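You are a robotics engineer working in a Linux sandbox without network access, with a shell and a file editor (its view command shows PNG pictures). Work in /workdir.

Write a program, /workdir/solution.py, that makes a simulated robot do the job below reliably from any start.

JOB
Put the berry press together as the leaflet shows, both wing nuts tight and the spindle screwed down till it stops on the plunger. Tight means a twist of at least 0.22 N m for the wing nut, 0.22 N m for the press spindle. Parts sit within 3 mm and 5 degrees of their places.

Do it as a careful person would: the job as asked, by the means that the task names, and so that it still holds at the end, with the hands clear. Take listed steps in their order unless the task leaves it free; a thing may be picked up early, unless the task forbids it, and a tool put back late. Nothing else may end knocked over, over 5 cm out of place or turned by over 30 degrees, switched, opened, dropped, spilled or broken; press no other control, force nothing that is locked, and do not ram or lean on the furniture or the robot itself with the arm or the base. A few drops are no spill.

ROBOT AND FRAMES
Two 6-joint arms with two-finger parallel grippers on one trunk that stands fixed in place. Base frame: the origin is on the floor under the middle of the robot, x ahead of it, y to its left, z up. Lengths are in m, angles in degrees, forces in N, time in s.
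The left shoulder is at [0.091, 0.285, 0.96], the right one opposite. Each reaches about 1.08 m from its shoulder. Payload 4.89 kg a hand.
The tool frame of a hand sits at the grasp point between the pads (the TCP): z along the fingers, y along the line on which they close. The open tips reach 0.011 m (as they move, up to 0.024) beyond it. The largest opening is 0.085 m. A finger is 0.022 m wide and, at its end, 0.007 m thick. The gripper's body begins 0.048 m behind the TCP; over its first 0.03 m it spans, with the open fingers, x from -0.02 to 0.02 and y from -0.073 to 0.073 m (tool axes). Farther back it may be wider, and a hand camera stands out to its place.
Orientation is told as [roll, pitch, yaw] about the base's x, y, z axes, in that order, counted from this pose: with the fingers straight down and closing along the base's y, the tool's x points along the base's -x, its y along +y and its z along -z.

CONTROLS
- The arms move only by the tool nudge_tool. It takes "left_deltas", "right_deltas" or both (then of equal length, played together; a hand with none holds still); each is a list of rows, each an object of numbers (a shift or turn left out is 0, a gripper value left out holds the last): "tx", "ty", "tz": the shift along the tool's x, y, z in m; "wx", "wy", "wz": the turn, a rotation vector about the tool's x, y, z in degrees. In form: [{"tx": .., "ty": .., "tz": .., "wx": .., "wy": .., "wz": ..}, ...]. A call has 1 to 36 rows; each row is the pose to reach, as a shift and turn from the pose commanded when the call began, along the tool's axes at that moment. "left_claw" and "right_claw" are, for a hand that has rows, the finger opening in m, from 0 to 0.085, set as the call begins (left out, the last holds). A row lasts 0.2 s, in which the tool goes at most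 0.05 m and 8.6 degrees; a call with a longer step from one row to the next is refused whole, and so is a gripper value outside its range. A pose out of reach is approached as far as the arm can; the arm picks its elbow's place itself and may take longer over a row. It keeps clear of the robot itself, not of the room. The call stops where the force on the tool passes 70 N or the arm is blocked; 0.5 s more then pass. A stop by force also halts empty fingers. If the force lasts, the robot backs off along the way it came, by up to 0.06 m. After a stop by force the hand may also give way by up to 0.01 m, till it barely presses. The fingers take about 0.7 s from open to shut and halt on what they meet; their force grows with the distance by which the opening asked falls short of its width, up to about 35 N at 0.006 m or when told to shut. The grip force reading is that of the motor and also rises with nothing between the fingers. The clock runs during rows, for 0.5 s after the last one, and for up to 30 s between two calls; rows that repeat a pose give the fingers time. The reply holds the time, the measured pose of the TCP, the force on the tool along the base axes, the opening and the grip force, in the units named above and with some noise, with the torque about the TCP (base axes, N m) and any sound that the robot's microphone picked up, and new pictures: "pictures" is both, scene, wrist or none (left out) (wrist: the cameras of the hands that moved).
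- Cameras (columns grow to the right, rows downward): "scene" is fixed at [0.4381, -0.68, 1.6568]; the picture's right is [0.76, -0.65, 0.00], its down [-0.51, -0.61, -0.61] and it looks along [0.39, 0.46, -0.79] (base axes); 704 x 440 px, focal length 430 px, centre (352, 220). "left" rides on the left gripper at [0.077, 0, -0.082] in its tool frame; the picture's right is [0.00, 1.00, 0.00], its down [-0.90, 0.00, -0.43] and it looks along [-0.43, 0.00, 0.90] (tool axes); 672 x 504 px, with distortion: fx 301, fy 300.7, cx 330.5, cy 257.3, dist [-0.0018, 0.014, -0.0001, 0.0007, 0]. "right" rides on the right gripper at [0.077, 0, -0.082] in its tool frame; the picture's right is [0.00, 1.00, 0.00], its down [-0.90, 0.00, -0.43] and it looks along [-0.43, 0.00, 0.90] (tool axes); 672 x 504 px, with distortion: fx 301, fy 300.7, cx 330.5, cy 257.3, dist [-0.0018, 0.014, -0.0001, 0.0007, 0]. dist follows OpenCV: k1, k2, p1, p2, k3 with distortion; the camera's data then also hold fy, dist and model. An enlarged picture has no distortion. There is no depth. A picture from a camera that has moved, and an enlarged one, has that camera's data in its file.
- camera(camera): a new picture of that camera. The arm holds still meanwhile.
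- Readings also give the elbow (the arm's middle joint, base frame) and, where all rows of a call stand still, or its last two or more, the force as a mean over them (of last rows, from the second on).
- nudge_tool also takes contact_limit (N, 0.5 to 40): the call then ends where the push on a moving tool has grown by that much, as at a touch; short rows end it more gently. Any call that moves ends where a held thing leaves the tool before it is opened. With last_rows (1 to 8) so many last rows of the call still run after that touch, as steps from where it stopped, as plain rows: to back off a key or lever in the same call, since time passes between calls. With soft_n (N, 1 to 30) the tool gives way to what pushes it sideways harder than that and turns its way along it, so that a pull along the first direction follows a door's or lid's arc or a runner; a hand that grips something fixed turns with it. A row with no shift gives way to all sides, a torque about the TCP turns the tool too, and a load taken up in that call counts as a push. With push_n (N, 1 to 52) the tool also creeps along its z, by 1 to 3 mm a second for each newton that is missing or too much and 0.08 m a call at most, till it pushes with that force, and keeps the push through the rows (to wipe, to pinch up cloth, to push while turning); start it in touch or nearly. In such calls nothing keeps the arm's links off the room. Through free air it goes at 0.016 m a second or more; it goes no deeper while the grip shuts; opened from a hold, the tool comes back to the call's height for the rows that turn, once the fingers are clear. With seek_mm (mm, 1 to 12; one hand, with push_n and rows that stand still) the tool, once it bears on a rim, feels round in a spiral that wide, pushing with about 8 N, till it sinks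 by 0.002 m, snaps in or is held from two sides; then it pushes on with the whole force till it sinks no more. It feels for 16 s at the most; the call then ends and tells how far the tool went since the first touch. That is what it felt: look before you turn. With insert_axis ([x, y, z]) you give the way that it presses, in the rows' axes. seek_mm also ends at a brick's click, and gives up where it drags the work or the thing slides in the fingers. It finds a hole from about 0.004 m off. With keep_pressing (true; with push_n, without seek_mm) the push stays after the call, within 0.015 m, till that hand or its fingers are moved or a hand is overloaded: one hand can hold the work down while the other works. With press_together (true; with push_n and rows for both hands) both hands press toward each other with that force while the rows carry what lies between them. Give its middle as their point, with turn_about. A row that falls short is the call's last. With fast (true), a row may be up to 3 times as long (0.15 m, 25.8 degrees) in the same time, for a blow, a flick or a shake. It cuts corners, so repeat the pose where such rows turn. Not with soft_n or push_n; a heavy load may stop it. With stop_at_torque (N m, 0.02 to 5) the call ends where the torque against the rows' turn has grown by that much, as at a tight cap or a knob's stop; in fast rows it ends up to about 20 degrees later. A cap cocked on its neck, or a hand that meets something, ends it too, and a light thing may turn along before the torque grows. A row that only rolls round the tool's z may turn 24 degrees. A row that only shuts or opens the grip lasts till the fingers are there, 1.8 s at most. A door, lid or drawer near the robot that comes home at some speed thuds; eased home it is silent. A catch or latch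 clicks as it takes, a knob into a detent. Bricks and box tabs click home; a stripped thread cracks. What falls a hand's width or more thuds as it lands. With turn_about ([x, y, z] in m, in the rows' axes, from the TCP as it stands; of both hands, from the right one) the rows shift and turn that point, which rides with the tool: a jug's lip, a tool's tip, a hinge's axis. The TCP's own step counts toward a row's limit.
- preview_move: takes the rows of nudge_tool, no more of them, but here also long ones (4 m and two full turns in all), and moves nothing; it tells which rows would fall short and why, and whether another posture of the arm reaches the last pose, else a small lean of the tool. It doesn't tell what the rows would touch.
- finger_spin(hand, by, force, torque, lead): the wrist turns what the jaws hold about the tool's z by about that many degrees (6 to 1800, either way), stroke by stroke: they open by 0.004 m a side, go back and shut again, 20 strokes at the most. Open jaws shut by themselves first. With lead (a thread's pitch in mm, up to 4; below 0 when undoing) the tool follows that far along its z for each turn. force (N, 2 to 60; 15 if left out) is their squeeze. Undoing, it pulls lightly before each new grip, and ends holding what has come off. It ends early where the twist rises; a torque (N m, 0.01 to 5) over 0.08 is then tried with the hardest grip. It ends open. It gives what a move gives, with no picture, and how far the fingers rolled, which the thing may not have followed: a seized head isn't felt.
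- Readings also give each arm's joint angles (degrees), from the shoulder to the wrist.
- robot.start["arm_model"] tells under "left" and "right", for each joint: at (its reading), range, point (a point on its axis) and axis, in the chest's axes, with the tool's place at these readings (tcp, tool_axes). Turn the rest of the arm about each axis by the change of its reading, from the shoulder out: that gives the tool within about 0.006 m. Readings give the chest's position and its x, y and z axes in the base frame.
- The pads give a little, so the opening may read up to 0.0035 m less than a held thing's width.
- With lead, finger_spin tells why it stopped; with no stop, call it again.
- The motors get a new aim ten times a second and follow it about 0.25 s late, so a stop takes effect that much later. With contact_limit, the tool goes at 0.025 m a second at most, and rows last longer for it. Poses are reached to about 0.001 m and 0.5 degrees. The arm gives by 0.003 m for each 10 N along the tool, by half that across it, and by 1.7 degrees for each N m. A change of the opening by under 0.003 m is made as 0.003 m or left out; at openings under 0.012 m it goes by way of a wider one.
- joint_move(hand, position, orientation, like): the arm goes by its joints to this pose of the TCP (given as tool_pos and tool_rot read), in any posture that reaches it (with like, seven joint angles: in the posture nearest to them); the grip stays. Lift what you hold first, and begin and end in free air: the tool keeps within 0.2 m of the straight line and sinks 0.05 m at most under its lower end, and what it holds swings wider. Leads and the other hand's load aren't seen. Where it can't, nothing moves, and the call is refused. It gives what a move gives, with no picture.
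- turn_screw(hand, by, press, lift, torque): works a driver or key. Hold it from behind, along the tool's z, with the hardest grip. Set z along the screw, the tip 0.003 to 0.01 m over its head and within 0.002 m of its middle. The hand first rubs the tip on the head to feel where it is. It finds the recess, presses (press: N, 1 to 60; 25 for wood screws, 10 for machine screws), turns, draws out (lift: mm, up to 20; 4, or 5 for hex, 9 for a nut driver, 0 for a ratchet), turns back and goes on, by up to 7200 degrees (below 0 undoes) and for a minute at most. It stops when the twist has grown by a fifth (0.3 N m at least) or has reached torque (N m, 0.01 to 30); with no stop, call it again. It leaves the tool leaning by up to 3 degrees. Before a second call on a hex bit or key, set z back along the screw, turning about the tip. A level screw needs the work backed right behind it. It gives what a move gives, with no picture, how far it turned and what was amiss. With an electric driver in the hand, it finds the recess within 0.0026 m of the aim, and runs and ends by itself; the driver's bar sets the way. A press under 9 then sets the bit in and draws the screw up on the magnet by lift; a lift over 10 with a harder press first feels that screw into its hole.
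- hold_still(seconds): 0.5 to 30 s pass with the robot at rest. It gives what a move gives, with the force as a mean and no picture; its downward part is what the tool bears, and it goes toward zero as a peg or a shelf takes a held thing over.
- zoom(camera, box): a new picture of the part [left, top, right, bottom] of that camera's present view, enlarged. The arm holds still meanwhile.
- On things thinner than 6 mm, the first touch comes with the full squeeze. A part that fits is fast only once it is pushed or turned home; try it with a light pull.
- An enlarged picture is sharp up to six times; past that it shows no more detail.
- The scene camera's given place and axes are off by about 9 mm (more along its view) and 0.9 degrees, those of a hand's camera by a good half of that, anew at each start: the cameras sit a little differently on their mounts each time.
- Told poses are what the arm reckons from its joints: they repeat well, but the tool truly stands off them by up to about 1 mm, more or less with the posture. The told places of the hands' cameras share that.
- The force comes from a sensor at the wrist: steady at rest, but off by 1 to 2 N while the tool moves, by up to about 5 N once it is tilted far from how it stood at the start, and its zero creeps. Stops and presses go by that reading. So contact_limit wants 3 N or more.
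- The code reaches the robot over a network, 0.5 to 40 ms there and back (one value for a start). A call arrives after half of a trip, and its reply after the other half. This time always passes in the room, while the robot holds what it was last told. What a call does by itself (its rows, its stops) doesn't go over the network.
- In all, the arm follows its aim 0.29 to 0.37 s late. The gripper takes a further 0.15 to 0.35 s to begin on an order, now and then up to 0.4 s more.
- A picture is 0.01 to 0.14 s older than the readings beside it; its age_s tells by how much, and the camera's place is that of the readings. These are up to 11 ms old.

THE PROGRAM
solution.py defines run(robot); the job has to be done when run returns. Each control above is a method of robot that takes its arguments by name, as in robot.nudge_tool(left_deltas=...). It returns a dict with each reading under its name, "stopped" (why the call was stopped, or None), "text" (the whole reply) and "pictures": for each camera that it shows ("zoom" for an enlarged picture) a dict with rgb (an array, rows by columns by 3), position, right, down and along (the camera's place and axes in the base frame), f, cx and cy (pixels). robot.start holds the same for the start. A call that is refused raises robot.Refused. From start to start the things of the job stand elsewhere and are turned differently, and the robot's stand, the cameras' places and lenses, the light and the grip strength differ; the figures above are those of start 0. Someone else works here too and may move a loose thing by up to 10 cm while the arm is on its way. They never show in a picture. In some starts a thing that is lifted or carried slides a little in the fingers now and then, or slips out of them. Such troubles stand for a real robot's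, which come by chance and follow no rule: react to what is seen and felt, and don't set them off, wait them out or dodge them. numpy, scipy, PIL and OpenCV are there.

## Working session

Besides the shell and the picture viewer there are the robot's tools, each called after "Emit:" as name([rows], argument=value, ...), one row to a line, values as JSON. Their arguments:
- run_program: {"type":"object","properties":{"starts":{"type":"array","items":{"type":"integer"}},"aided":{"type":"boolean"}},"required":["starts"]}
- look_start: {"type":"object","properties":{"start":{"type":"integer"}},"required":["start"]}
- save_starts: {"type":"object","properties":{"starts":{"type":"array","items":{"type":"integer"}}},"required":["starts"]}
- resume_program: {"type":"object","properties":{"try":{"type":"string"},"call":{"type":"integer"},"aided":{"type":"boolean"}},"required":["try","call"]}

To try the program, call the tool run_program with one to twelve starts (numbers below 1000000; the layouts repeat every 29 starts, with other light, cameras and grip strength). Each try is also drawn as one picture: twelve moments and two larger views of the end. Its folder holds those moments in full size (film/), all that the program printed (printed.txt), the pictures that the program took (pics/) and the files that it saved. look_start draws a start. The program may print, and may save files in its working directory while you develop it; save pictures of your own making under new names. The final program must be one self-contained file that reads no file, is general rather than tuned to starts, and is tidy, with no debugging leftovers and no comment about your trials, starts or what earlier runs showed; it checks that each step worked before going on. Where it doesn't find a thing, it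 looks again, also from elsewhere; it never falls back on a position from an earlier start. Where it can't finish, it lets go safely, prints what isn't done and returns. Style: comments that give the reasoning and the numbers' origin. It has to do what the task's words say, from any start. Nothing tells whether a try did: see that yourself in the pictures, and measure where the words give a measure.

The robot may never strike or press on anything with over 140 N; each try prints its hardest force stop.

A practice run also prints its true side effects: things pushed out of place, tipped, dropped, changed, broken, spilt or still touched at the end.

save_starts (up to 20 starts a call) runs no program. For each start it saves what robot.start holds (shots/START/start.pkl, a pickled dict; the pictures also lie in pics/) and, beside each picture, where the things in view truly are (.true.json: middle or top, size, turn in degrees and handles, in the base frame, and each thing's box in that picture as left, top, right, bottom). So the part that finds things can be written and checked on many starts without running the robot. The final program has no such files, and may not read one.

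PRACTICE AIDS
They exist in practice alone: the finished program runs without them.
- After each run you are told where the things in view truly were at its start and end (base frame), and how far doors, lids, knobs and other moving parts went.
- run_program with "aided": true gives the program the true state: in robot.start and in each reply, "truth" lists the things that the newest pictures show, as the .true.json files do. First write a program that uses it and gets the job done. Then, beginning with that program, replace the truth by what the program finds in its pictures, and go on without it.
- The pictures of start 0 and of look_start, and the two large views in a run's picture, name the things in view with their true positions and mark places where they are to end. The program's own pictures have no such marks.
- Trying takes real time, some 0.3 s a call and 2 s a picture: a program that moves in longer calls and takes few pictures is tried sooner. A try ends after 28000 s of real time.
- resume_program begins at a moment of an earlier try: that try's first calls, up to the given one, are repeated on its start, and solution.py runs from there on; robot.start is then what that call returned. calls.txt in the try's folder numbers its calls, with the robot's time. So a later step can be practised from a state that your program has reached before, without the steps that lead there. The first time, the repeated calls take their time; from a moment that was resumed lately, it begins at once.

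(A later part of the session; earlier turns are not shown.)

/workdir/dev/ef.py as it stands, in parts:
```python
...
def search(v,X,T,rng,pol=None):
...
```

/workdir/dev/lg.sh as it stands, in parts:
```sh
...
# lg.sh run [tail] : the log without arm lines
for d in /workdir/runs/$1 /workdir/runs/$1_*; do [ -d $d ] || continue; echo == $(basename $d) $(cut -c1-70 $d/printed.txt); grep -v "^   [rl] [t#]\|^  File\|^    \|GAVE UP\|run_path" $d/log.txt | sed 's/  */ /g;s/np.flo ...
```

Emit:
run_program(starts=[0,1,2,6,7,8,9,10], aided=true)

```text
start 0: the program ran to its end; ended at 1219 s after 697 calls; force stops 0; side effects: press spindle is still touched; picture: runs/026_start0/film.png
truly, at the start (base frame, m): press pan middle [0.801, -0.081, 0.846], turned -111.0 degrees; oak stave middle [0.75, 0.3, 0.798], turned -90.0 degrees; oak stave middle [0.75, 0.262, 0.798], turned -90.0 degrees; oak stave middle [0.75, 0.224, 0.798], turned -90.0 degrees; oak stave middle [0.75, 0.186, 0.798], turned -90.0 degrees; oak stave middle [0.75, 0.148, 0.798], turned -90.0 degrees; oak stave middle [0.75, 0.11, 0.798], turned -90.0 degrees; oak stave middle [0.87, 0.3, 0.798], turned -90.0 degrees; oak stave middle [0.87, 0.262, 0.798], turned -90.0 degrees; oak stave middle [0.87, 0.224, 0.798], turned -90.0 degrees; oak stave middle [0.87, 0.186, 0.798], turned -90.0 degrees; oak stave middle [0.87, 0.148, 0.798], turned -90.0 degrees; oak stave middle [0.87, 0.11, 0.798], turned -90.0 degrees; wooden plunger middle [0.773, -0.573, 0.798], turned -154.0 degrees; top hoop middle [0.766, -0.328, 0.747], turned -89.0 degrees; crossbar middle [0.906, -0.477, 0.753], turned 100.0 degrees
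truly, at the end (base frame, m): press pan middle [0.747, -0.103, 0.846], turned -112.0 degrees; oak stave middle [0.753, -0.053, 0.83], turned -82.0 degrees; oak stave middle [0.817, -0.101, 0.83], turned 8.0 degrees; oak stave middle [0.795, -0.154, 0.83], turned 127.0 degrees; oak stave middle [0.768, -0.165, 0.83], turned -82.0 degrees; oak stave middle [0.739, -0.161, 0.83], turned 68.0 degrees; oak stave middle [0.716, -0.144, 0.83], turned -142.0 degrees; oak stave middle [0.704, -0.116, 0.83], turned 8.0 degrees; oak stave middle [0.806, -0.075, 0.83], turned -142.0 degrees; wooden plunger middle [0.761, -0.11, 0.838], turned -114.0 degrees; top hoop middle [0.76, -0.109, 0.875], turned -83.0 degrees; crossbar middle [0.761, -0.109, 0.933], turned -112.0 degrees; wing nut middle [0.667, 0.176, 0.749], turned -69.0 degrees; wing nut middle [0.724, -0.199, 0.948], turned -28.0 degrees; press spindle middle [0.981, -0.402, 0.797], turned -119.0 degrees; leaflet middle [1.173, -0.213, 0.873], turned -80.0 degrees
Gave up: the wing nut was not found. Not done: the second wing nut, the spindle, clearing the hands

start 1: the program ran to its end; ended at 424 s after 263 calls; force stops 0; side effects: press stave is still touched; press stave is still touched; picture: runs/026_start1/film.png
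truly, at the start (base frame, m): press pan middle [0.845, -0.159, 0.846], turned -84.0 degrees; oak stave middle [0.7, 0.25, 0.798], turned -90.0 degrees; oak stave middle [0.7, 0.212, 0.798], turned -90.0 degrees; oak stave middle [0.7, 0.174, 0.798], turned -90.0 degrees; oak stave middle [0.7, 0.136, 0.798], turned -90.0 degrees; oak stave middle [0.7, 0.098, 0.798], turned -90.0 degrees; oak stave middle [0.7, 0.06, 0.798], turned -90.0 degrees; oak stave middle [0.82, 0.25, 0.798], turned -90.0 degrees; oak stave middle [0.82, 0.212, 0.798], turned -90.0 degrees; oak stave middle [0.82, 0.174, 0.798], turned -90.0 degrees; oak stave middle [0.82, 0.136, 0.798], turned -90.0 degrees; oak stave middle [0.82, 0.098, 0.798], turned -90.0 degrees; oak stave middle [0.82, 0.06, 0.798], turned -90.0 degrees; wooden plunger middle [0.663, -0.548, 0.798], turned -54.0 degrees; top hoop middle [0.729, -0.395, 0.747], turned -85.0 degrees; crossbar middle [0.88, -0.61, 0.753], turned 32.0 degrees
truly, at the end (base frame, m): press pan middle [0.789, -0.176, 0.846], turned -88.0 degrees; oak stave middle [0.773, -0.128, 0.83], turned -58.0 degrees; oak stave middle [0.852, -0.145, 0.83], turned -148.0 degrees; oak stave middle [0.854, -0.202, 0.83], turned -27.0 degrees; oak stave middle [0.834, -0.224, 0.83], turned -57.0 degrees; oak stave middle [0.801, -0.119, 0.83], turned -87.0 degrees; oak stave middle [0.806, -0.233, 0.83], turned 93.0 degrees; oak stave middle [0.82, 0.25, 0.798], turned -90.0 degrees; oak stave middle [0.82, 0.212, 0.798], turned -90.0 degrees; oak stave middle [0.82, 0.174, 0.798], turned -90.0 degrees; oak stave middle [0.755, -0.149, 0.831], turned -27.0 degrees; oak stave middle [0.83, -0.125, 0.83], turned -118.0 degrees; oak stave middle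 [0.861, -0.173, 0.83], turned -178.0 degrees; wooden plunger middle [0.663, -0.548, 0.798], turned -54.0 degrees; top hoop middle [0.729, -0.395, 0.747], turned -85.0 degrees; crossbar middle [0.88, -0.61, 0.753], turned 32.0 degrees
Gave up: the stave would not go into its place. Not done: the staves, the hoop, the plunger, the crossbar, the first wing nut, the second wing nut, the spindle, clearing the hands

start 2: the program ran to its end; ended at 875 s after 522 calls; force stops 0; side effects: none; picture: runs/026_start2/film.png
truly, at the start (base frame, m): press pan middle [0.825, -0.2, 0.846], turned -90.0 degrees; oak stave middle [0.7, 0.2, 0.798], turned -90.0 degrees; oak stave middle [0.7, 0.162, 0.798], turned -90.0 degrees; oak stave middle [0.7, 0.124, 0.798], turned -90.0 degrees; oak stave middle [0.7, 0.086, 0.798], turned -90.0 degrees; oak stave middle [0.7, 0.048, 0.798], turned -90.0 degrees; oak stave middle [0.7, 0.01, 0.798], turned -90.0 degrees; oak stave middle [0.82, 0.2, 0.798], turned -90.0 degrees; oak stave middle [0.82, 0.162, 0.798], turned -90.0 degrees; oak stave middle [0.82, 0.124, 0.798], turned -90.0 degrees; oak stave middle [0.82, 0.086, 0.798], turned -90.0 degrees; oak stave middle [0.82, 0.048, 0.798], turned -90.0 degrees; oak stave middle [0.82, 0.01, 0.798], turned -90.0 degrees; wooden plunger middle [0.742, -0.595, 0.798], turned 172.0 degrees; top hoop middle [0.684, -0.429, 0.747], turned -127.0 degrees; crossbar middle [0.851, -0.582, 0.753], turned 85.0 degrees
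truly, at the end (base frame, m): press pan middle [0.799, -0.21, 0.846], turned -91.0 degrees; oak stave middle [0.814, -0.153, 0.83], turned -91.0 degrees; oak stave middle [0.764, -0.238, 0.83], turned 29.0 degrees; oak stave middle [0.757, -0.209, 0.83], turned -1.0 degrees; oak stave middle [0.863, -0.182, 0.83], turned -151.0 degrees; wooden plunger middle [0.815, -0.21, 0.838], turned -161.0 degrees; top hoop middle [0.813, -0.21, 0.875], turned -99.0 degrees; crossbar middle [0.813, -0.211, 0.933], turned -90.0 degrees; wing nut middle [1.009, 0.196, 0.749], turned -72.0 degrees; wing nut middle [0.812, -0.307, 0.948], turned -34.0 degrees; press spindle middle [0.93, -0.5, 0.797], turned -90.0 degrees; leaflet middle [1.172, -0.135, 0.873], turned -90.0 degrees
Gave up: the wing nut lies where no hand can take it. Not done: the second wing nut, the spindle, clearing the hands

start 6: the program ran to its end; ended at 586 s after 372 calls; force stops 0; side effects: press stave is still touched; picture: runs/026_start6/film.png
truly, at the start (base frame, m): press pan middle [0.847, -0.171, 0.846], turned -177.0 degrees; oak stave middle [0.75, 0.2, 0.798], turned -90.0 degrees; oak stave middle [0.75, 0.162, 0.798], turned -90.0 degrees; oak stave middle [0.75, 0.124, 0.798], turned -90.0 degrees; oak stave middle [0.75, 0.086, 0.798], turned -90.0 degrees; oak stave middle [0.75, 0.048, 0.798], turned -90.0 degrees; oak stave middle [0.75, 0.01, 0.798], turned -90.0 degrees; oak stave middle [0.87, 0.2, 0.798], turned -90.0 degrees; oak stave middle [0.87, 0.162, 0.798], turned -90.0 degrees; oak stave middle [0.87, 0.124, 0.798], turned -90.0 degrees; oak stave middle [0.87, 0.086, 0.798], turned -90.0 degrees; oak stave middle [0.87, 0.048, 0.798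], turned -90.0 degrees; oak stave middle [0.87, 0.01, 0.798], turned -90.0 degrees; wooden plunger middle [0.744, -0.69, 0.798], turned 27.0 degrees; top hoop middle [0.798, -0.454, 0.747], turned 22.0 degrees; crossbar middle [0.925, -0.644, 0.753], turned -143.0 degrees
truly, at the end (base frame, m): press pan middle [0.772, -0.19, 0.846], turned -179.0 degrees; oak stave middle [0.822, -0.232, 0.83], turned -29.0 degrees; oak stave middle [0.774, -0.262, 0.83], turned -89.0 degrees; oak stave middle [0.746, -0.255, 0.83], turned -119.0 degrees; oak stave middle [0.724, -0.235, 0.83], turned -149.0 degrees; oak stave middle [0.829, -0.204, 0.83], turned -179.0 degrees; oak stave middle [0.715, -0.206, 0.83], turned -179.0 degrees; oak stave middle [0.725, -0.177, 0.83], turned -29.0 degrees; oak stave middle [0.743, -0.156, 0.83], turned -59.0 degrees; oak stave middle [0.771, -0.148, 0.83], turned -89.0 degrees; oak stave middle [0.8, -0.155, 0.83], turned -119.0 degrees; oak stave middle [0.821, -0.175, 0.83], turned -149.0 degrees; oak stave middle [0.802, -0.254, 0.83], turned -59.0 degrees; wooden plunger middle [0.744, -0.69, 0.798], turned 27.0 degrees; top hoop middle [0.798, -0.454, 0.747], turned 22.0 degrees; crossbar middle [0.925, -0.644, 0.753], turned -143.0 degrees
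Gave up: the stave would not go into its place. Not done: the staves, the hoop, the plunger, the crossbar, the first wing nut, the second wing nut, the spindle, clearing the hands

start 7: the program ran to its end; ended at 665 s after 377 calls; force stops 0; side effects: none; picture: runs/026_start7/film.png
truly, at the start (base frame, m): press pan middle [0.879, -0.177, 0.846], turned -15.0 degrees; oak stave middle [0.75, 0.2, 0.798], turned -90.0 degrees; oak stave middle [0.75, 0.162, 0.798], turned -90.0 degrees; oak stave middle [0.75, 0.124, 0.798], turned -90.0 degrees; oak stave middle [0.75, 0.086, 0.798], turned -90.0 degrees; oak stave middle [0.75, 0.048, 0.798], turned -90.0 degrees; oak stave middle [0.75, 0.01, 0.798], turned -90.0 degrees; oak stave middle [0.87, 0.2, 0.798], turned -90.0 degrees; oak stave middle [0.87, 0.162, 0.798], turned -90.0 degrees; oak stave middle [0.87, 0.124, 0.798], turned -90.0 degrees; oak stave middle [0.87, 0.086, 0.798], turned -90.0 degrees; oak stave middle [0.87, 0.048, 0.798], turned -90.0 degrees; oak stave middle [0.87, 0.01, 0.798], turned -90.0 degrees; wooden plunger middle [0.76, -0.741, 0.798], turned -76.0 degrees; top hoop middle [0.731, -0.463, 0.747], turned 91.0 degrees; crossbar middle [0.874, -0.623, 0.753], turned 102.0 degrees
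truly, at the end (base frame, m): press pan middle [0.774, -0.21, 0.846], turned -23.0 degrees; oak stave middle [0.746, -0.15, 0.83], turned -53.0 degrees; oak stave middle [0.802, -0.144, 0.83], turned -113.0 degrees; oak stave middle [0.825, -0.162, 0.83], turned -143.0 degrees; oak stave middle [0.727, -0.174, 0.83], turned -23.0 degrees; oak stave middle [0.832, -0.219, 0.83], turned 157.0 degrees; oak stave middle [0.814, -0.242, 0.83], turned -53.0 degrees; oak stave middle [0.787, -0.253, 0.83], turned -83.0 degrees; oak stave middle [0.758, -0.249, 0.83], turned 67.0 degrees; oak stave middle [0.735, -0.23, 0.83], turned 37.0 degrees; oak stave middle [0.723, -0.203, 0.83], turned 7.0 degrees; oak stave middle [0.773, -0.14, 0.83], turned -83.0 degrees; wooden plunger middle [0.78, -0.196, 0.838], turned -42.0 degrees; top hoop middle [0.78, -0.196, 0.875], turned 126.0 degrees; crossbar middle [0.78, -0.196, 0.933], turned -24.0 degrees; wing nut middle [0.707, -0.061, 0.749], turned 152.0 degrees
Gave up: . Not done: the first wing nut, the second wing nut, the spindle, clearing the hands

start 8: the program ran to its end; ended at 497 s after 284 calls; force stops 0; side effects: none; picture: runs/026_start8/film.png
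truly, at the start (base frame, m): press pan middle [0.825, -0.15, 0.846], turned -90.0 degrees; oak stave middle [0.7, 0.25, 0.798], turned -90.0 degrees; oak stave middle [0.7, 0.212, 0.798], turned -90.0 degrees; oak stave middle [0.7, 0.174, 0.798], turned -90.0 degrees; oak stave middle [0.7, 0.136, 0.798], turned -90.0 degrees; oak stave middle [0.7, 0.098, 0.798], turned -90.0 degrees; oak stave middle [0.7, 0.06, 0.798], turned -90.0 degrees; oak stave middle [0.82, 0.25, 0.798], turned -90.0 degrees; oak stave middle [0.82, 0.212, 0.798], turned -90.0 degrees; oak stave middle [0.82, 0.174, 0.798], turned -90.0 degrees; oak stave middle [0.82, 0.136, 0.798], turned -90.0 degrees; oak stave middle [0.82, 0.098, 0.798], turned -90.0 degrees; oak stave middle [0.82, 0.06, 0.798], turned -90.0 degrees; wooden plunger middle [0.724, -0.551, 0.798], turned 56.0 degrees; top hoop middle [0.695, -0.388, 0.747], turned -100.0 degrees; crossbar middle [0.847, -0.438, 0.753], turned -92.0 degrees
truly, at the end (base frame, m): press pan middle [0.788, -0.165, 0.846], turned -90.0 degrees; oak stave middle [0.775, -0.116, 0.83], turned -60.0 degrees; oak stave middle [0.852, -0.136, 0.83], turned -150.0 degrees; oak stave middle [0.853, -0.193, 0.83], turned -30.0 degrees; oak stave middle [0.832, -0.214, 0.83], turned -59.0 degrees; oak stave middle [0.803, -0.108, 0.83], turned -90.0 degrees; oak stave middle [0.804, -0.222, 0.83], turned 90.0 degrees; oak stave middle [0.702, -0.067, 0.754], turned -15.0 degrees; oak stave middle [0.754, -0.193, 0.83], turned -150.0 degrees; oak stave middle [0.746, -0.166, 0.83], turned 0.0 degrees; oak stave middle [0.754, -0.137, 0.83], turned -30.0 degrees; oak stave middle [0.831, -0.115, 0.83], turned 60.0 degrees; oak stave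 middle [0.86, -0.165, 0.83], turned 0.0 degrees; wooden plunger middle [0.724, -0.551, 0.798], turned 56.0 degrees; top hoop middle [0.695, -0.388, 0.747], turned -100.0 degrees; crossbar middle [0.847, -0.438, 0.753], turned -92.0 degrees
Gave up: . Not done: the staves, the hoop, the plunger, the crossbar, the first wing nut, the second wing nut, the spindle, clearing the hands

start 9: the program ran to its end; ended at 128 s after 66 calls; force stops 1, the hardest at 70 N; side effects: press pan is still touched; picture: runs/026_start9/film.png
truly, at the start (base frame, m): press pan middle [0.825, -0.1, 0.846], turned -90.0 degrees; oak stave middle [0.7, 0.3, 0.798], turned -90.0 degrees; oak stave middle [0.7, 0.262, 0.798], turned -90.0 degrees; oak stave middle [0.7, 0.224, 0.798], turned -90.0 degrees; oak stave middle [0.7, 0.186, 0.798], turned -90.0 degrees; oak stave middle [0.7, 0.148, 0.798], turned -90.0 degrees; oak stave middle [0.7, 0.11, 0.798], turned -90.0 degrees; oak stave middle [0.82, 0.3, 0.798], turned -90.0 degrees; oak stave middle [0.82, 0.262, 0.798], turned -90.0 degrees; oak stave middle [0.82, 0.224, 0.798], turned -90.0 degrees; oak stave middle [0.82, 0.186, 0.798], turned -90.0 degrees; oak stave middle [0.82, 0.148, 0.798], turned -90.0 degrees; oak stave middle [0.82, 0.11, 0.798], turned -90.0 degrees; wooden plunger middle [0.787, -0.616, 0.798], turned -117.0 degrees; top hoop middle [0.727, -0.416, 0.747], turned 140.0 degrees; crossbar middle [0.864, -0.393, 0.753], turned -86.0 degrees
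truly, at the end (base frame, m): press pan middle [0.774, -0.121, 0.846], turned -88.0 degrees; oak stave middle [0.7, 0.3, 0.798], turned -90.0 degrees; oak stave middle [0.7, 0.262, 0.798], turned -90.0 degrees; oak stave middle [0.7, 0.224, 0.798], turned -90.0 degrees; oak stave middle [0.7, 0.186, 0.798], turned -90.0 degrees; oak stave middle [0.7, 0.148, 0.798], turned -90.0 degrees; oak stave middle [0.7, 0.11, 0.798], turned -90.0 degrees; oak stave middle [0.82, 0.3, 0.798], turned -90.0 degrees; oak stave middle [0.82, 0.262, 0.798], turned -90.0 degrees; oak stave middle [0.82, 0.224, 0.798], turned -90.0 degrees; oak stave middle [0.82, 0.186, 0.798], turned -90.0 degrees; oak stave middle [0.82, 0.148, 0.798], turned -90.0 degrees; oak stave middle [0.82, 0.11, 0.798], turned -90.0 degrees; wooden plunger middle [0.787, -0.616, 0.798], turned -117.0 degrees; top hoop middle [0.727, -0.416, 0.747], turned 140.0 degrees; crossbar middle [0.864, -0.393, 0.753], turned -86.0 degrees
Gave up: the right arm was stopped: stopped in row 5 (right hand): the force on the tool passed its limit at 70 N (the readings are from after the stop); the commanded pose is now the measured one. Not done: the staves, the hoop, the plunger, the crossbar, the first wing nut, the second wing nut, the spindle, clearing the hands

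start 10: the program ran to its end; ended at 187 s after 104 calls; force stops 0; side effects: none; picture: runs/026_start10/film.png
truly, at the start (base frame, m): press pan middle [0.796, -0.176, 0.846], turned 19.0 degrees; oak stave middle [0.7, 0.2, 0.798], turned -90.0 degrees; oak stave middle [0.7, 0.162, 0.798], turned -90.0 degrees; oak stave middle [0.7, 0.124, 0.798], turned -90.0 degrees; oak stave middle [0.7, 0.086, 0.798], turned -90.0 degrees; oak stave middle [0.7, 0.048, 0.798], turned -90.0 degrees; oak stave middle [0.7, 0.01, 0.798], turned -90.0 degrees; oak stave middle [0.82, 0.2, 0.798], turned -90.0 degrees; oak stave middle [0.82, 0.162, 0.798], turned -90.0 degrees; oak stave middle [0.82, 0.124, 0.798], turned -90.0 degrees; oak stave middle [0.82, 0.086, 0.798], turned -90.0 degrees; oak stave middle [0.82, 0.048, 0.798], turned -90.0 degrees; oak stave middle [0.82, 0.01, 0.798], turned -90.0 degrees; wooden plunger middle [0.729, -0.616, 0.798], turned -4.0 degrees; top hoop middle [0.717, -0.439, 0.747], turned -87.0 degrees; crossbar middle [0.848, -0.482, 0.753], turned -100.0 degrees
truly, at the end (base frame, m): press pan middle [0.767, -0.185, 0.846], turned 21.0 degrees; oak stave middle [0.7, 0.2, 0.798], turned -90.0 degrees; oak stave middle [0.7, 0.162, 0.798], turned -90.0 degrees; oak stave middle [0.7, 0.124, 0.798], turned -90.0 degrees; oak stave middle [0.688, 0.083, 0.805], turned -89.0 degrees; oak stave middle [0.708, -0.192, 0.83], turned -159.0 degrees; oak stave middle [0.815, -0.151, 0.83], turned -159.0 degrees; oak stave middle [0.82, 0.2, 0.798], turned -90.0 degrees; oak stave middle [0.82, 0.162, 0.798], turned -90.0 degrees; oak stave middle [0.82, 0.124, 0.798], turned -90.0 degrees; oak stave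 middle [0.82, 0.086, 0.798], turned -90.0 degrees; oak stave middle [0.82, 0.048, 0.798], turned -90.0 degrees; oak stave middle [0.82, 0.01, 0.798], turned -90.0 degrees; wooden plunger middle [0.729, -0.616, 0.798], turned -4.0 degrees; top hoop middle [0.717, -0.439, 0.747], turned -87.0 degrees; crossbar middle [0.848, -0.482, 0.753], turned -100.0 degrees
Gave up: . Not done: the staves, the hoop, the plunger, the crossbar, the first wing nut, the second wing nut, the spindle, clearing the hands
```

```bash
cd /workdir; for s in 1 6 10 8; do echo "=== $s"; grep -v "^  File\|^    [a-z^~]\|GAVE UP\|run_path" runs/026_start$s/log.txt | sed 's/  */ /g;s/np.float64//g' | cut -c1-165 | tail -22; done
```

```text
=== 1
 r #248 t409 [ 754.5 -148.2 883. ] err [-0.3 -0.5 12.6] [ 0.3 0.1 -0.5] F [ 0.3 -1.6 -0.6] Tz -0.050 w 12.0 {'contact_limit': 9} the force on the tool changed by as 
short 10.1
 r #249 t410 [ 754.6 -148.2 883.1] err [ 0.1 0. -2.9] [-0.1 0. -0.1] F [-0.3 -1.3 -8.1] Tz -0.060 w 12.0 
 r #250 t411 [ 755.2 -150.6 890.5] err [0.4 2.1 4.5] [0.2 0.1 0.2] F [-0.7 3.1 -0.4] Tz -0.040 w 12.0 
 r #251 t412 [ 755.1 -151.7 886.9] err [0.3 1. 0.9] [0.4 0. 0.2] F [-0.7 4.7 1.2] Tz -0.040 w 12.0 
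 r #252 t413 [ 754.4 -153. 886.8] err [-0.4 -0.3 0.8] [ 0.2 -0.2 0.2] F [-1.7 5.9 1.4] Tz -0.070 w 12.0 
 r #253 t414 [ 754.6 -153.4 880.7] err [-0.2 -0.7 10.3] [-0.2 0.5 -0.2] F [-1.5 2.7 -1.4] Tz -0.010 w 12.0 {'contact_limit': 9} the force on the tool changed by as m
short 7.8
 r #254 t415 [ 754.1 -153.5 882.7] err [-0.5 -0.1 -1. ] [ 0.1 -0. 0. ] F [-1.8 2.6 -2.9] Tz -0.050 w 12.0 
 r #255 t416 [ 752.7 -151.7 884.3] err [ 0. -2.8 0.6] [-1. -0.3 0.2] F [-1.6 -2.6 -0.8] Tz 0.010 w 12.0 
 r #256 t417 [ 752.8 -149.9 884.2] err [ 0.1 -1. 0.5] [-0.5 -0.3 -0. ] F [-0.4 -6.2 0.7] Tz -0.020 w 12.0 
 r #257 t418 [ 753.2 -149.7 884.2] err [ 0.5 -0.8 0.5] [-0.4 -0. -0.3] F [-0.2 -5.5 1. ] Tz -0.060 w 12.0 
 r #258 t419 [ 753.5 -149.2 880.2] err [ 0.8 -0.3 9.8] [ 0.1 -0.2 -0.3] F [ 1.4 -2.4 -2.7] Tz -0.160 w 12.0 {'contact_limit': 9} the force on the tool changed by as 
short 7.3
 r #259 t420 [ 753.3 -148.8 880.4] err [-0.2 0.4 -2.8] [-0.2 0. -0. ] F [ 1.9 -3.8 -8.2] Tz -0.200 w 12.0 
 r #260 t421 [ 756.1 -149.9 886.8] err [-0.9 1.5 3.6] [0.9 0.4 0.1] F [-2.2 -0.7 -1.4] Tz -0.010 w 12.0 
 r #261 t422 [ 756.1 -149.9 884.1] err [-0.9 1.5 0.9] [0.8 0.1 0.1] F [-3. 3. 0.8] Tz -0.040 w 12.0 
 r #262 t423 [ 756.6 -150.3 883.8] err [-0.4 1.1 0.6] [ 0.2 0.2 -0.1] F [-5.6 5.1 2.5] Tz -0.140 w 12.5 
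 r #263 t424 [ 756.7 -150.6 880.6] err [-0.3 0.8 10.2] [ 0.3 0.5 -0.4] F [-2.1 0.3 -1. ] Tz -0.030 w 12.0 {'contact_limit': 9} the force on the tool changed by as mu
short 7.7
 ~~~~~~~~~~~~~^^^^^^^^^^^^^^^^^^^^^^^^^^^^^^^^^^^^^^^^^^^

=== 6
 r #357 t570 [ 725.3 -171.6 884.9] err [-0.4 -1. -0.3] [-0.2 0.1 -0.2] F [-3.9 -7.7 2.5] Tz 0.000 w 12.0 
 r #358 t571 [ 725.5 -171.8 884.8] err [-0.2 -1.2 9. ] [ 0. -0.1 -0.1] F [-0.7 -1.7 1.2] Tz 0.040 w 12.0 {'contact_limit': 9} the force on the tool changed by as muc
short 6.5
 r #359 t572 [ 725.6 -171.9 884.9] err [ 0.1 -0.1 -2.9] [ 0. 0.1 -0. ] F [ 0.1 -0.7 -7.2] Tz 0.030 w 12.0 
 r #360 t573 [ 726.3 -173.6 890.9] err [0.6 2. 3.1] [ 0.4 -0. -0.1] F [-0.2 3.2 -0.5] Tz 0.000 w 12.0 
 r #361 t574 [ 726. -175.2 890.3] err [0.3 0.4 2.5] [ 0.3 0.2 -0.1] F [-0.2 5.3 2.6] Tz -0.030 w 12.0 
 r #362 t575 [ 725.3 -175.3 887.4] err [-0.4 0.3 -0.4] [-0.4 -0. -0.1] F [-0.8 4.7 2.9] Tz -0.010 w 12.0 
 r #363 t576 [ 725.2 -176.6 881.5] err [-0.5 -1. 5.7] [-0.4 0.2 -0.1] F [-1.5 0.1 1.2] Tz 0.020 w 12.0 {'contact_limit': 9} the force on the tool changed by as much 
short 3.2
 r #364 t578 [ 724.9 -176.6 884. ] err [-0.3 0. -0.5] [0. 0. 0.] F [-0.5 0. 0. ] Tz 0.000 w 12.0 
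 r #365 t579 [ 723.9 -173.8 884. ] err [ 0.3 -2. -0.5] [-0.8 0.1 -0. ] F [-2. -5.2 1. ] Tz -0.030 w 12.0 
 r #366 t580 [ 723.7 -172.3 884.3] err [ 0.1 -0.5 -0.2] [-0.2 -0.2 -0.1] F [-0.7 -5.6 -1.2] Tz -0.020 w 12.0 
 r #367 t581 [ 724.1 -171.7 882.8] err [0.5 0.1 7. ] [-0. -0.5 -0.1] F [-0.8 -1.6 -0.2] Tz 0.000 w 12.0 {'contact_limit': 9} the force on the tool changed by as much
short 4.5
 r #368 t582 [ 724.3 -171.6 885.7] err [ 0.2 0.1 -0.1] [-0.1 0. 0. ] F [-0.2 -0.1 0.1] Tz -0.010 w 12.0 
 r #369 t583 [ 727. -173.4 885.7] err [-0.9 0.9 -0.1] [ 0.3 0.4 -0.2] F [-1.6 2.6 0.2] Tz -0.030 w 12.0 
 r #370 t584 [ 727.1 -173.9 885.7] err [-0.8 0.4 -0.1] [0.1 0. 0. ] F [-3.6 4. 1.4] Tz -0.080 w 12.0 
 r #371 t585 [ 727.3 -174. 885.8] err [-0.6 0.3 0. ] [0.1 0.2 0. ] F [-4.2 3.4 1.1] Tz -0.090 w 12.3 
 r #372 t586 [ 727.3 -174.4 881.7] err [-0.6 -0.1 5.9] [0.1 0.4 0.1] F [-1.9 0.7 1.6] Tz -0.020 w 12.3 {'contact_limit': 9} the force on the tool changed by as much 
short 3.4
 ~~~~~~~~~~~~~^^^^^^^^^^^^^^^^^^^^^^^^^^^^^^^^^^^^^^^^^^^

=== 10
in hand stave 1 34 [ 0.6 -0.4 0.5 -0.2 -0.7 -0.4] 0.96
 r #88 t165 [ 709. -190.3 908.1] err [ 0.4 0.4 -0.6] [0.3 0.2 0.1] F [ 0.3 -0.3 0. ] Tz 0.000 w 22.0 
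in hand stave 1 35 [ 0.1 0.2 -0.3 0.1 2.8 0.2] 0.88
 r #90 t166 [ 708.4 -190.5 909.1] err [-0.3 0.4 0.7] [-0. 0.2 -0.1] F [ 0.1 -0.7 0.1] Tz 0.000 w 22.0 
 r #91 t167 [ 709.1 -191.4 908.2] err [ 0.4 -0.5 -0.2] [-0. 0.2 -0.1] F [ 0.1 -0.1 0.1] Tz 0.000 w 22.0 
 r #92 t168 [ 709.1 -191.4 908.2] err [ 0.4 -0.5 -0.2] [-0.1 0.3 -0.1] F [-0.1 0.1 -0.1] Tz 0.000 w 22.0 
 r #93 t170 [ 708.5 -190.3 879.9] err [-0.2 0.6 2. ] [-0. -0.4 -0.1] F [-0.8 -0.6 5.5] Tz 0.010 w 22.0 {'contact_limit': 9} 
short -0.5
 r #94 t172 [ 708.6 -190.3 879.8] err [ 0.1 0. -0.1] [-0. 0.1 -0. ] F [ 0.2 -0.5 1. ] Tz 0.000 w 31.9 c32 
 r #95 t174 [ 707. -190. 917.6] err [ 0.3 0.5 -2.3] [-0. 0.1 0. ] F [ 0.3 -0.5 -0.4] Tz -0.010 w 31.9 
refit stave 1 36 hidden
TRANSFER right stave 2 [700. 86.3 748.6 0. 0. 90.6] -> [ 796.3 -125.6 780.6 0. 0. 51.7] grip [ -0. 0. 100. 127.3 127.3 -0. ]
 r #97 t178 [699.7 85.7 889. ] err [-0.3 -0.6 0.4] [0.1 0.2 0.2] F [-0.2 -0.1 0.8] Tz 0.000 w 20.0 c20 
refit stave 2 37 [699.3 87.2 748.3 0. 0. 90.5] moved [-0.7 0.8 -0.2] 0.96
 r #99 t180 [699.1 87. 869.2] err [-0.2 -0.2 0.9] [0.1 0.2 0.3] F [0.9 0. 1. ] Tz -0.010 w 20.0 
 r #100 t181 [699. 86.9 848.6] err [-0.3 -0.3 0.3] [-0.3 -0.1 -0.2] F [ 0.5 -0.3 0.5] Tz 0.000 w 20.0 {'contact_limit': 6} 
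 r #101 t183 [699. 86.9 848.6] err [-0.1 -0.1 0.1] [-0.1 -0.1 -0.1] F [ 0.5 -0.5 0.7] Tz 0.000 w 12.1 c0 
 r #102 t184 [698.7 87. 878.1] err [-0.4 -0. -0.4] [-0.2 0. -0.1] F [ 0.4 0. -0.7] Tz -0.020 w 12.1 
in hand stave 2 38 [-1.1 -0.4 1.3 -0.1 -0.5 -0.2] 0.88
 r #104 t186 [698.4 86.7 992.6] err [-97. 211.3 82.4] [-0.1 -0.5 39. ] F [ 0.3 -0.1 -0.8] Tz 0.000 w 0.0 the held thing left the tool 
 ~~~~~~~~~~~~~^^^^^^^^^^^^^^^^^^^^^^^^^^^^^^^^^^^^^^^^^^^

=== 8
 r #267 t471 [697.5 59.3 877.6] err [0.1 0.1 0. ] [-0.1 -0.1 0.4] F [ 0.5 -0.3 -0.5] Tz -0.020 w 12.1 
in hand stave 10 78 [-0.9 -0.3 1.4 0.8 -0.6 -0.2] 0.66
 r #269 t476 [ 752.8 -192.9 909.3] err [ 0.2 0.1 -0.1] [-0.3 0.2 0. ] F [ 0.3 -0.4 0.3] Tz 0.000 w 12.1 
in hand stave 10 79 [-0.4 0. -0.2 0.2 0.3 -0.2] 0.7
 r #271 t478 [ 751.6 -192.7 909. ] err [-0.7 -0.1 -0.3] [ 0.1 -0.1 0.2] F [ 0.5 -0.4 0. ] Tz -0.010 w 12.1 
 r #272 t479 [ 752.6 -193.1 909.1] err [ 0.3 -0.5 -0.2] [ 0.1 -0.1 -0.3] F [ 0.4 -0.2 -0.6] Tz -0.020 w 12.1 
 r #273 t481 [ 751.9 -192.5 879.6] err [-0.4 0.1 0.8] [ 0.1 -0.1 -0.3] F [-0.1 -0.9 2.9] Tz 0.010 w 12.1 {'contact_limit': 9} 
short -1.7
 r #274 t482 [ 751.7 -192.5 878.5] err [-0.4 0.1 -0.7] [ 0.1 -0.1 -0.1] F [ 0.4 -0.4 0.8] Tz 0.010 w 20.1 c20 
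 r #275 t483 [ 752. -192.5 919. ] err [ 0.4 0.4 -0.2] [ 0.1 -0.1 -0.1] F [ 0.6 -0.6 -0.2] Tz 0.000 w 20.1 
refit stave 10 80 [ 752.2 -193.6 780.4 -0.3 0.1 30.2] moved [-1.1 -0. 0.3] 0.93
TRANSFER right stave 11 [699.2 136.7 748.2 0.1 -0. 90.1] -> [ 774.2 -214.1 780.1 0. 0. 60.4] grip [ -0. 0. 100. 127.3 127.3 -0. ]
 r #277 t488 [698.1 136.3 887.5] err [-1.2 -0.2 -0.6] [-0.3 0.1 0.2] F [ 0.4 0. -0.1] Tz 0.010 w 20.1 c20 
refit stave 11 81 [697.6 136.3 747.9 0.1 -0. 90.3] moved [-1.6 -0.4 -0.3] 0.98
 r #279 t489 [697.9 136.7 868.2] err [0.2 0.5 0.3] [ 0.2 -0.1 0. ] F [ 0.7 -0.6 0.5] Tz 0.000 w 20.1 
 r #280 t491 [697.4 135.9 847.7] err [-0.3 -0.3 -0.2] [ 0.2 -0.1 0. ] F [ 0.2 -0.4 0.4] Tz 0.000 w 20.1 {'contact_limit': 6} 
 r #281 t492 [697.5 136. 847.6] err [-0. -0.1 -0.2] [-0.4 0.1 0. ] F [-0.2 -0.5 0.3] Tz -0.010 w 12.1 c0 
 r #282 t493 [697.8 136.7 877.9] err [0.3 0.6 0.1] [-0.4 0.1 0. ] F [ 0.4 0. -0.5] Tz -0.010 w 12.1 
in hand stave 11 82 [-0.3 -0.7 0.6 -0.3 -0.8 -0.1] 0.9
 r #284 t497 [ 744.5 -79.7 1007.6] err [-29.5 133.8 99.2] [ 0.3 -0.3 12. ] F [0.7 0. 0.4] Tz 0.000 w 0.0 the held thing left the tool 
 ~~~~~~~~~~~~~^^^^^^^^^^^^^^^^^^^^^^^^^^^^^^^^^^^^^^^^^^^
```

```bash
cd /workdir; f(){ grep -v "^  File\|^    [a-z^~]\|GAVE UP\|run_path" runs/026_start$1/log.txt | sed 's/  */ /g;s/np.float64//g;s/the force on the tool.*/STOP/;s/{.contact_limit.: /{cl/' | cut -c1-150; }; for s in 1 6; do echo "== $s"; f $s | tac | sed '/^TRANSFER/q' | tac | head -26; done; echo == 7; f 7 | tac | sed '/^STEP/q' | tac | tail -22; echo == 9; f 9 | tail -14
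```

```text
== 1
TRANSFER right stave 8 [820.4 136.4 747.3 0. 0. 90.2] -> [ 754.5 -151.9 779.3 0. 0. 153.6] grip [ -0. 4.8 99.1 116.4 116.4 -20.5]
 r #194 t347 [801.9 136.5 883.3] err [-0. 0.1 -0.7] [-0. 0.4 0.2] F [-0.2 -0.7 0.2] Tz 0.030 w 19.5 c20 
refit stave 8 61 [820.5 135.8 746.9 0. 0. 90.4] moved [ 0.1 -0.6 -0.4] 0.95
 r #196 t348 [809.3 135.7 864.4] err [ 0.4 -0. -0.4] [ 0. -0.3 -0. ] F [-0.7 -0.7 -0.1] Tz 0.030 w 19.5 
 r #197 t350 [815.4 135.6 846.3] err [-0.3 -0.2 0.2] [ 0. -0.3 -0. ] F [-0.2 -0.6 0.1] Tz 0.030 w 19.5 {cl6} 
 r #198 t351 [815.5 135.3 846.3] err [-0.1 -0.4 0.1] [-0. 0.3 -0. ] F [-0.5 -0.8 0. ] Tz 0.040 w 12.0 c0 
 r #199 t352 [815.5 135.6 876.8] err [-0.1 -0.1 0.6] [-0. 0.3 -0. ] F [ 0.1 -0.7 -0.1] Tz 0.000 w 12.0 
in hand stave 8 62 [-1.5 -0.4 2.4 0.4 -0.9 -0.7] 0.7
 r #201 t361 [ 750.8 -158.2 907.9] err [-0.7 0.2 -0.6] [-0.1 0. 0. ] F [-0.1 0.1 -1. ] Tz 0.020 w 12.0 
in hand stave 8 63 [ 1.1 -0.4 -0.9 -0.1 0.1 -0.2] 0.57
 slid? [ 6.3 -0.7 -9.8 -0.3 -2. 0.2] 0.69
 r #203 t362 [ 755.2 -150.1 901.2] err [0.4 0.1 0.3] [ 0.2 0.2 -0.1] F [ 0.4 -0.1 -0.2] Tz 0.030 w 12.0 
 r #204 t363 [ 754.9 -151. 884. ] err [ 0.1 -0.8 13.6] [ 0.1 0.1 -0.1] F [-0.5 -2.2 -2. ] Tz 0.010 w 12.0 {cl9} STOP
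short 11.1
 r #205 t364 [ 755. -151. 884.1] err [ 0.1 0. -2.9] [-0. 0.1 -0.1] F [ -0.5 -1.7 -11.4] Tz 0.010 w 12.0 
 r #206 t365 [ 755.4 -150.9 884.5] err [-0.7 -0.7 -2.5] [-0.2 0.2 0. ] F [ -4.2 -5.3 -14.4] Tz -0.140 w 12.0 
 r #207 t366 [ 756.5 -148.9 895. ] err [0.4 1.3 8. ] [-0.1 -0.4 0.4] F [-2.1 -0.9 0.1] Tz -0.050 w 12.0 
 r #208 t367 [ 756.2 -149.5 887.3] err [0.1 0.7 0.3] [ 0.4 -0.6 -0.2] F [-0.4 0.4 4.6] Tz 0.030 w 12.0 
 r #209 t368 [ 756.5 -149.8 887. ] err [ 0.4 0.4 16.6] [ 0.6 -0.3 -0.2] F [-0.5 -1.4 0.1] Tz 0.020 w 12.0 {cl9} STOP
short 14.1
 r #210 t370 [ 756.6 -149.8 887.2] err [ 0.1 0. -2.8] [0. 0.1 0. ] F [-0.5 -1.4 -7.9] Tz 0.010 w 12.0 
 r #211 t370 [ 754.6 -149.4 895.1] err [1.1 0.8 5.1] [-0.1 -0.3 -0.1] F [ 2. 2.5 -0.3] Tz 0.040 w 12.0 
 r #212 t371 [ 753.9 -150. 890.7] err [0.4 0.2 0.7] [ 0.3 -0.5 -0.1] F [3.4 1.5 1. ] Tz 0.050 w 12.0 
 r #213 t372 [ 754.1 -149.7 890.7] err [0.6 0.5 0.7] [-0. -0.2 0. ] F [4.2 2.7 1. ] Tz 0.040 w 12.0 
 r #214 t374 [ 753.4 -151.4 881.4] err [-0.1 -1.2 11. ] [-0.1 -0.2 0. ] F [ 0.5 -0.3 -0.8] Tz 0.030 w 12.0 {cl9} STOP
short 8.5
== 6
TRANSFER right stave 11 [749.2 86.1 747.5 -0. 0. 89.7] -> [ 724.1 -176. 779.4 0. 0. 150.9] grip [ -0. 0. 100. 127.3 127.3 -0. ]
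 r #302 t504 [749. 86.7 886.9] err [-0.1 0.6 -0.5] [-0.3 0.3 -0.1] F [-0.5 -0.9 0.6] Tz 0.000 w 19.9 c20 
refit stave 11 81 [749.5 87.5 747.2 -0. 0. 89.5] moved [ 0.4 1.4 -0.3] 0.95
 r #304 t506 [750.1 87.7 867. ] err [ 0.6 0.2 -0.1] [ 0.3 -0.1 0.1] F [-0.5 -0.4 0.8] Tz 0.010 w 19.9 
 r #305 t507 [750. 87.6 847.7] err [0.5 0.1 0.6] [-0.2 -0.1 0.1] F [-0.3 -0.5 1.2] Tz 0.010 w 19.9 {cl6} 
 r #306 t508 [750. 87.7 847.7] err [0.2 0.2 0.3] [-0.1 -0. 0.1] F [-0.5 -0.4 1. ] Tz 0.000 w 12.0 c0 
 r #307 t510 [749.6 87.3 877.3] err [-0.2 -0.2 -0.1] [-0.1 -0. 0.1] F [-0.2 -0.1 0.3] Tz -0.020 w 12.0 
in hand stave 11 82 [ 1.9 -0.1 -2. -0.3 -1.4 0.4] 0.75
 r #309 t516 [ 724.4 -174.1 905.5] err [-0.5 -0.2 -0.4] [ 0.3 -0. -0.2] F [-0.1 -0.5 0.3] Tz 0.020 w 12.0 
in hand stave 11 83 [ 1.1 0.4 0.5 0.2 -0.3 0. ] 0.73
 r #311 t518 [ 725.1 -173.1 905.7] err [-0.6 -0. -0.6] [-0. 0.1 -0.2] F [-0.3 -0.6 0.5] Tz 0.010 w 12.0 
 r #312 t519 [ 725.1 -173.1 905.8] err [-0.6 -0. -0.5] [-0. 0.1 -0.3] F [-0.2 -0.7 0.6] Tz 0.000 w 12.0 
 r #313 t520 [ 726.2 -173. 906.7] err [0.5 0.1 0.4] [-0. 0.1 0.2] F [-0.5 0.1 0.7] Tz 0.000 w 12.0 
 r #314 t522 [ 725.2 -173.7 882.4] err [-0.5 -0.6 6.6] [-0.1 0.2 0.2] F [-1.4 -0.9 1.5] Tz 0.000 w 12.0 {cl9} STOP
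short 4.1
 r #315 t523 [ 725.2 -173.7 885.4] err [0. 0. 0.] [ 0.1 -0. 0. ] F [-0.8 0.2 -0.1] Tz 0.000 w 12.0 
 r #316 t524 [ 726.5 -173.9 885.6] err [-0.5 -0.8 0.2] [-0.2 0.8 0.2] F [-4.1 -0.4 0.4] Tz -0.050 w 12.0 
 r #317 t525 [ 726.1 -173.6 885.6] err [-0.9 -0.5 0.2] [-0.3 0.4 -0.2] F [-4. -2.2 0.6] Tz 0.030 w 12.0 
 r #318 t526 [ 726.3 -173.7 885.5] err [-0.7 -0.6 0.1] [-0.3 0.3 -0.2] F [-5.1 -3.3 1.4] Tz 0.050 w 12.0 
 r #319 t527 [ 726.5 -173.1 883.6] err [-0.5 -0. 7.8] [-0.1 0.3 -0.1] F [-1.1 -0.8 0.4] Tz -0.020 w 12.0 {cl9} STOP
short 5.3
 r #320 t528 [ 726.5 -173.1 886.7] err [0. 0. 0.1] [0. 0. 0.] F [-0.5 0.3 -0.2] Tz 0.000 w 12.0 
 r #321 t529 [ 725.2 -172.8 886.7] err [0.8 0.3 0.1] [ 0. -0. -0.1] F [0.9 0.9 0.5] Tz 0.000 w 12.0 
 r #322 t530 [ 725.1 -172.8 886.6] err [0.7 0.3 0. ] [ 0. -0. -0.1] F [1.1 1. 0.2] Tz -0.010 w 12.0 
 r #323 t532 [ 724.7 -172.7 886.7] err [0.3 0.4 0.1] [-0. -0.1 -0.1] F [2. 0.6 0.3] Tz 0.010 w 12.0 
 r #324 t533 [ 724.2 -173.2 882.3] err [-0.2 -0.1 6.5] [ 0.1 -0.2 -0.1] F [ 0.4 -0.2 1.2] Tz 0.010 w 12.0 {cl9} STOP
== 7
 l #360 t624 [710.8 -55.7 792.4] err [-0.6 0. 0.4] [ 0.1 -0.3 -0.1] F [ 0.1 -0.7 1. ] Tz 0.000 w 36.4 
 l #361 t625 [712.1 -56. 792.4] err [ 0.7 -0.3 0.4] [0.2 0.2 0.4] F [ 1.1 -0.7 1. ] Tz -0.080 w 36.4 
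 l #362 t627 [710.9 -55.9 766.7] err [-0.5 -0.2 2.2] [-0.1 -0.3 -0.1] F [-0.7 -0.6 4.7] Tz -0.010 w 36.4 {cl9} 
short -0.3
 l #363 t628 [711.3 -56. 764.5] err [ 0.4 -0.1 -2.2] [ 0.1 0.5 -0. ] F [ 0.5 -1. 2.6] Tz -0.020 w 44.8 c44 
 l #364 t630 [703.3 -36.9 799.1] err [ 0. 0.4 -2.2] [0.1 0.3 0. ] F [ 0.6 -1.3 0.9] Tz -0.050 w 44.8 
refit wing nut 0 108 [701.6 -68.9 749.3 24.6 108.9 111.1] moved [-2.8 1.4 0.1] 0.32
 l #366 t636 [419.3 619.8 938.8] err [-0.7 -0.2 -1. ] [-0.1 0.2 0.1] F [-0.2 0.2 0. ] Tz -0.020 w 44.8 
 r #367 t644 [747.2 -36. 848.1] err [-0.7 -0.2 -0.2] [-0. 0.1 -0.2] F [0.1 0.9 0.6] Tz 0.020 w 85.3 c85 
sight wing nut 0 110 [804. 20. 740.1 0. 0. 0. ] [816.4 17.8 749.4 54.5 -88.3 -86.7] from last [ 97. 79. -10.] 0.79
TRANSFER right wing nut 0 [816.4 17.8 749.4 54.5 -88.3 -86.7] -> [ 731.7 -399.1 749.4 70.9 -66.9 -65.1] grip [ 0.8 14. 15.4 78.1 -51.7 50.7]
 r #370 t655 [801.7 24.3 803.4] err [-0.5 0.3 -0. ] [0. 0.1 0.3] F [-0.4 0.5 0.4] Tz 0.030 w 48.4 c48 
refit wing nut 0 111 [816.9 18.7 749.4 54.4 -88.4 -86.8] moved [ 0.5 0.9 -0. ] 0.72
 r #372 t656 [802.6 24.8 783.1] err [-0.1 -0.1 -0.3] [ 0. 0.1 -0.1] F [-0.4 0.1 0.6] Tz 0.030 w 48.4 
 r #373 t658 [802.7 24.8 763.3] err [ 0. -0.1 -0.1] [ 0. 0.1 -0.1] F [0. 0.3 1.1] Tz 0.030 w 48.4 {cl6} 
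 r #374 t660 [802.6 24.8 763.3] err [-0.1 -0. -0. ] [ 0. 0. -0.1] F [-0.4 0.5 1.5] Tz 0.040 w 40.4 c0 
 r #375 t661 [802.4 24.8 798.3] err [-0.3 -0. -0. ] [ 0. 0. -0.1] F [-0.2 0.6 -0.6] Tz 0.010 w 40.4 
in hand wing nut 0 112 [ 0. -1.1 0.7 0.8 0.5 -0.2] 0.73
 r #377 t664 [803. 25.2 937.7] err [ 87.2 425.2 148.7] [ -0.8 0.1 -29.8] F [-0.4 0.4 -0.2] Tz 0.000 w 0.0 the held thing left the tool 
 ('the crossbar', job.set_crossbar), ('the first wing nut', lambda: job.set_nut(0)),
 ~~~~~~~~~~~^^^

== 9
 r #59 t118 [ 756. -135.7 817.4] err [7.6 2.8 5.3] [ 0.8 -1.8 -0.3] F [22.8 9.5 2.9] Tz -0.150 w 0.0 
 r #60 t119 [ 762.9 -132. 811.5] err [-7. -2. -5.9] [-0.7 1.9 0.3] F [-0.5 -0.4 0.2] Tz 0.000 w 0.0 
 r #61 t121 [ 762.4 -132.2 1012.6] err [-0.5 -0.2 0.5] [-0. 0. -0.] F [-0.6 -0.4 -0.3] Tz -0.010 w 0.0 
 r #62 t123 [ 826. -106.8 1025.6] err [ 0.1 0.2 -0.5] [-0.2 0.2 -0. ] F [-0.4 -0.5 0.1] Tz 0.010 w 84.7 c85 
pan 27 [ 790.1 -120.5 740.2 0. 0. -88.1] 0.8173076923076923
 r #64 t126 [ 801. -91. 1026.9] err [-0.2 0.2 0.8] [-0. 0.1 -0. ] F [-0.1 -0.7 0. ] Tz 0.000 w 84.7 c85 
pan 28 [ 790.1 -120.5 740.3 0. 0. -88.1] 0.7948717948717948
STEP 2 call 65 real 142
TRANSFER right stave 0 [702.1 109.8 748.1 0. 0. 90.3] -> [ 840. -147.1 780.1 0. 0. -28.1] grip [ -0. 0. 99.7 0. 180. 0. ]
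 r #66 t128 [761.6 -12.2 972. ] err [ 59.4 -122. 84.2] [-0.3 -0.3 1.3] F [-0.9 0.6 1. ] Tz 0.020 w 31.9 c32 STOP
 ~~~~~~~~~~~~~^^^^^^^^^^^^^^^^^^^^^^^^^^^^^^^^^^^^^^^^^^^
 ~~~~~~~~~^^^^^^^^^^^^^^^^^^^^^^^
 ~~~~~~~~~~~^^^^^^^^^^^^^^^^^^^^^^^^^^^^^^^^^^^^^^^^^^^^
```

```bash
cd /workdir; for s in 0 1 2 6 7 8 10; do echo "== $s"; grep -h "^in hand\|slid" runs/026_start$s/log.txt | sed 's/  */ /g' | awk '{print}' | python -c "
import sys,re
for l in sys.stdin:
    m=re.search(r'\[(.*)\] (\S+)',l); v=[float(x) for x in m[1].split()]
    if max(map(abs,v[:3]))>2 or max(map(abs,v[3:]))>2 or float(m[2])<.62: print(l.strip())
"; done
```

```text
== 0
in hand wing nut 0 132 [ 0.7 -0.1 -0.5 0.3 -0.8 -0.4] 0.28
slid? [-0.2 0.1 1.6 0.2 -3.5 -0.3] 0.45
in hand wing nut 0 133 [ 1.1 -0.2 -1.7 0.4 0.6 -0.3] 0.53
slid? [ 1.7 -0.2 -2.3 0.2 0.4 -0.2] 0.51
== 1
in hand stave 0 30 [-1.3 -0.5 2.2 0.1 -0.4 0.2] 0.8
in hand stave 8 62 [-1.5 -0.4 2.4 0.4 -0.9 -0.7] 0.7
in hand stave 8 63 [ 1.1 -0.4 -0.9 -0.1 0.1 -0.2] 0.57
slid? [ 6.3 -0.7 -9.8 -0.3 -2. 0.2] 0.69
== 2
in hand stave 4 47 [ 0.9 -0. -1.3 -0.2 2.2 0.1] 1.0
in hand wing nut 0 102 [-0. -0.3 -0.7 0.2 0.5 -0.1] 0.56
slid? [-0.2 -0.3 -0.5 0.2 0.5 -0.1] 0.56
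in hand wing nut 0 103 [-0. 0. 0.2 0. -0.2 0. ] 0.51
slid? [ 0.5 0.1 -0.2 -0. -2.5 -0. ] 0.54
== 6
in hand stave 0 31 [0. 0. 0. 0. 0. 0.] 0.0
slid? [ 9. 0. -7. 0. -12. -0.] 0.0
in hand stave 5 55 [ 0.3 -0.1 0.2 0. -2.1 0.3] 0.7
== 7
in hand stave 2 39 [ 0.4 -0.1 -0.5 -0.3 2.2 0.1] 0.94
in hand stave 10 79 [ 0.6 -0. -0.2 -0.2 2.6 -0. ] 0.97
in hand stave 11 83 [ 0.1 0.2 -0.1 -0.1 2.4 0. ] 1.0
in hand wing nut 0 106 [-0.3 0.6 0.6 0.3 -0.1 -0.1] 0.52
slid? [-1.6 0.4 2.4 0.1 -0.6 -0.1] 0.51
in hand wing nut 0 107 [ 0.1 0.1 0.2 0.5 -0. -0.2] 0.58
slid? [ 0.5 0.2 -0.3 0.6 0.1 -0.2] 0.55
== 8
in hand stave 3 43 [ 1.1 0.8 -1.2 -0.2 2.4 0. ] 0.97
in hand stave 5 59 [ 1.5 0.1 -2.2 -0.1 -0.4 -0.1] 0.87
== 10
in hand stave 1 35 [ 0.1 0.2 -0.3 0.1 2.8 0.2] 0.88
```

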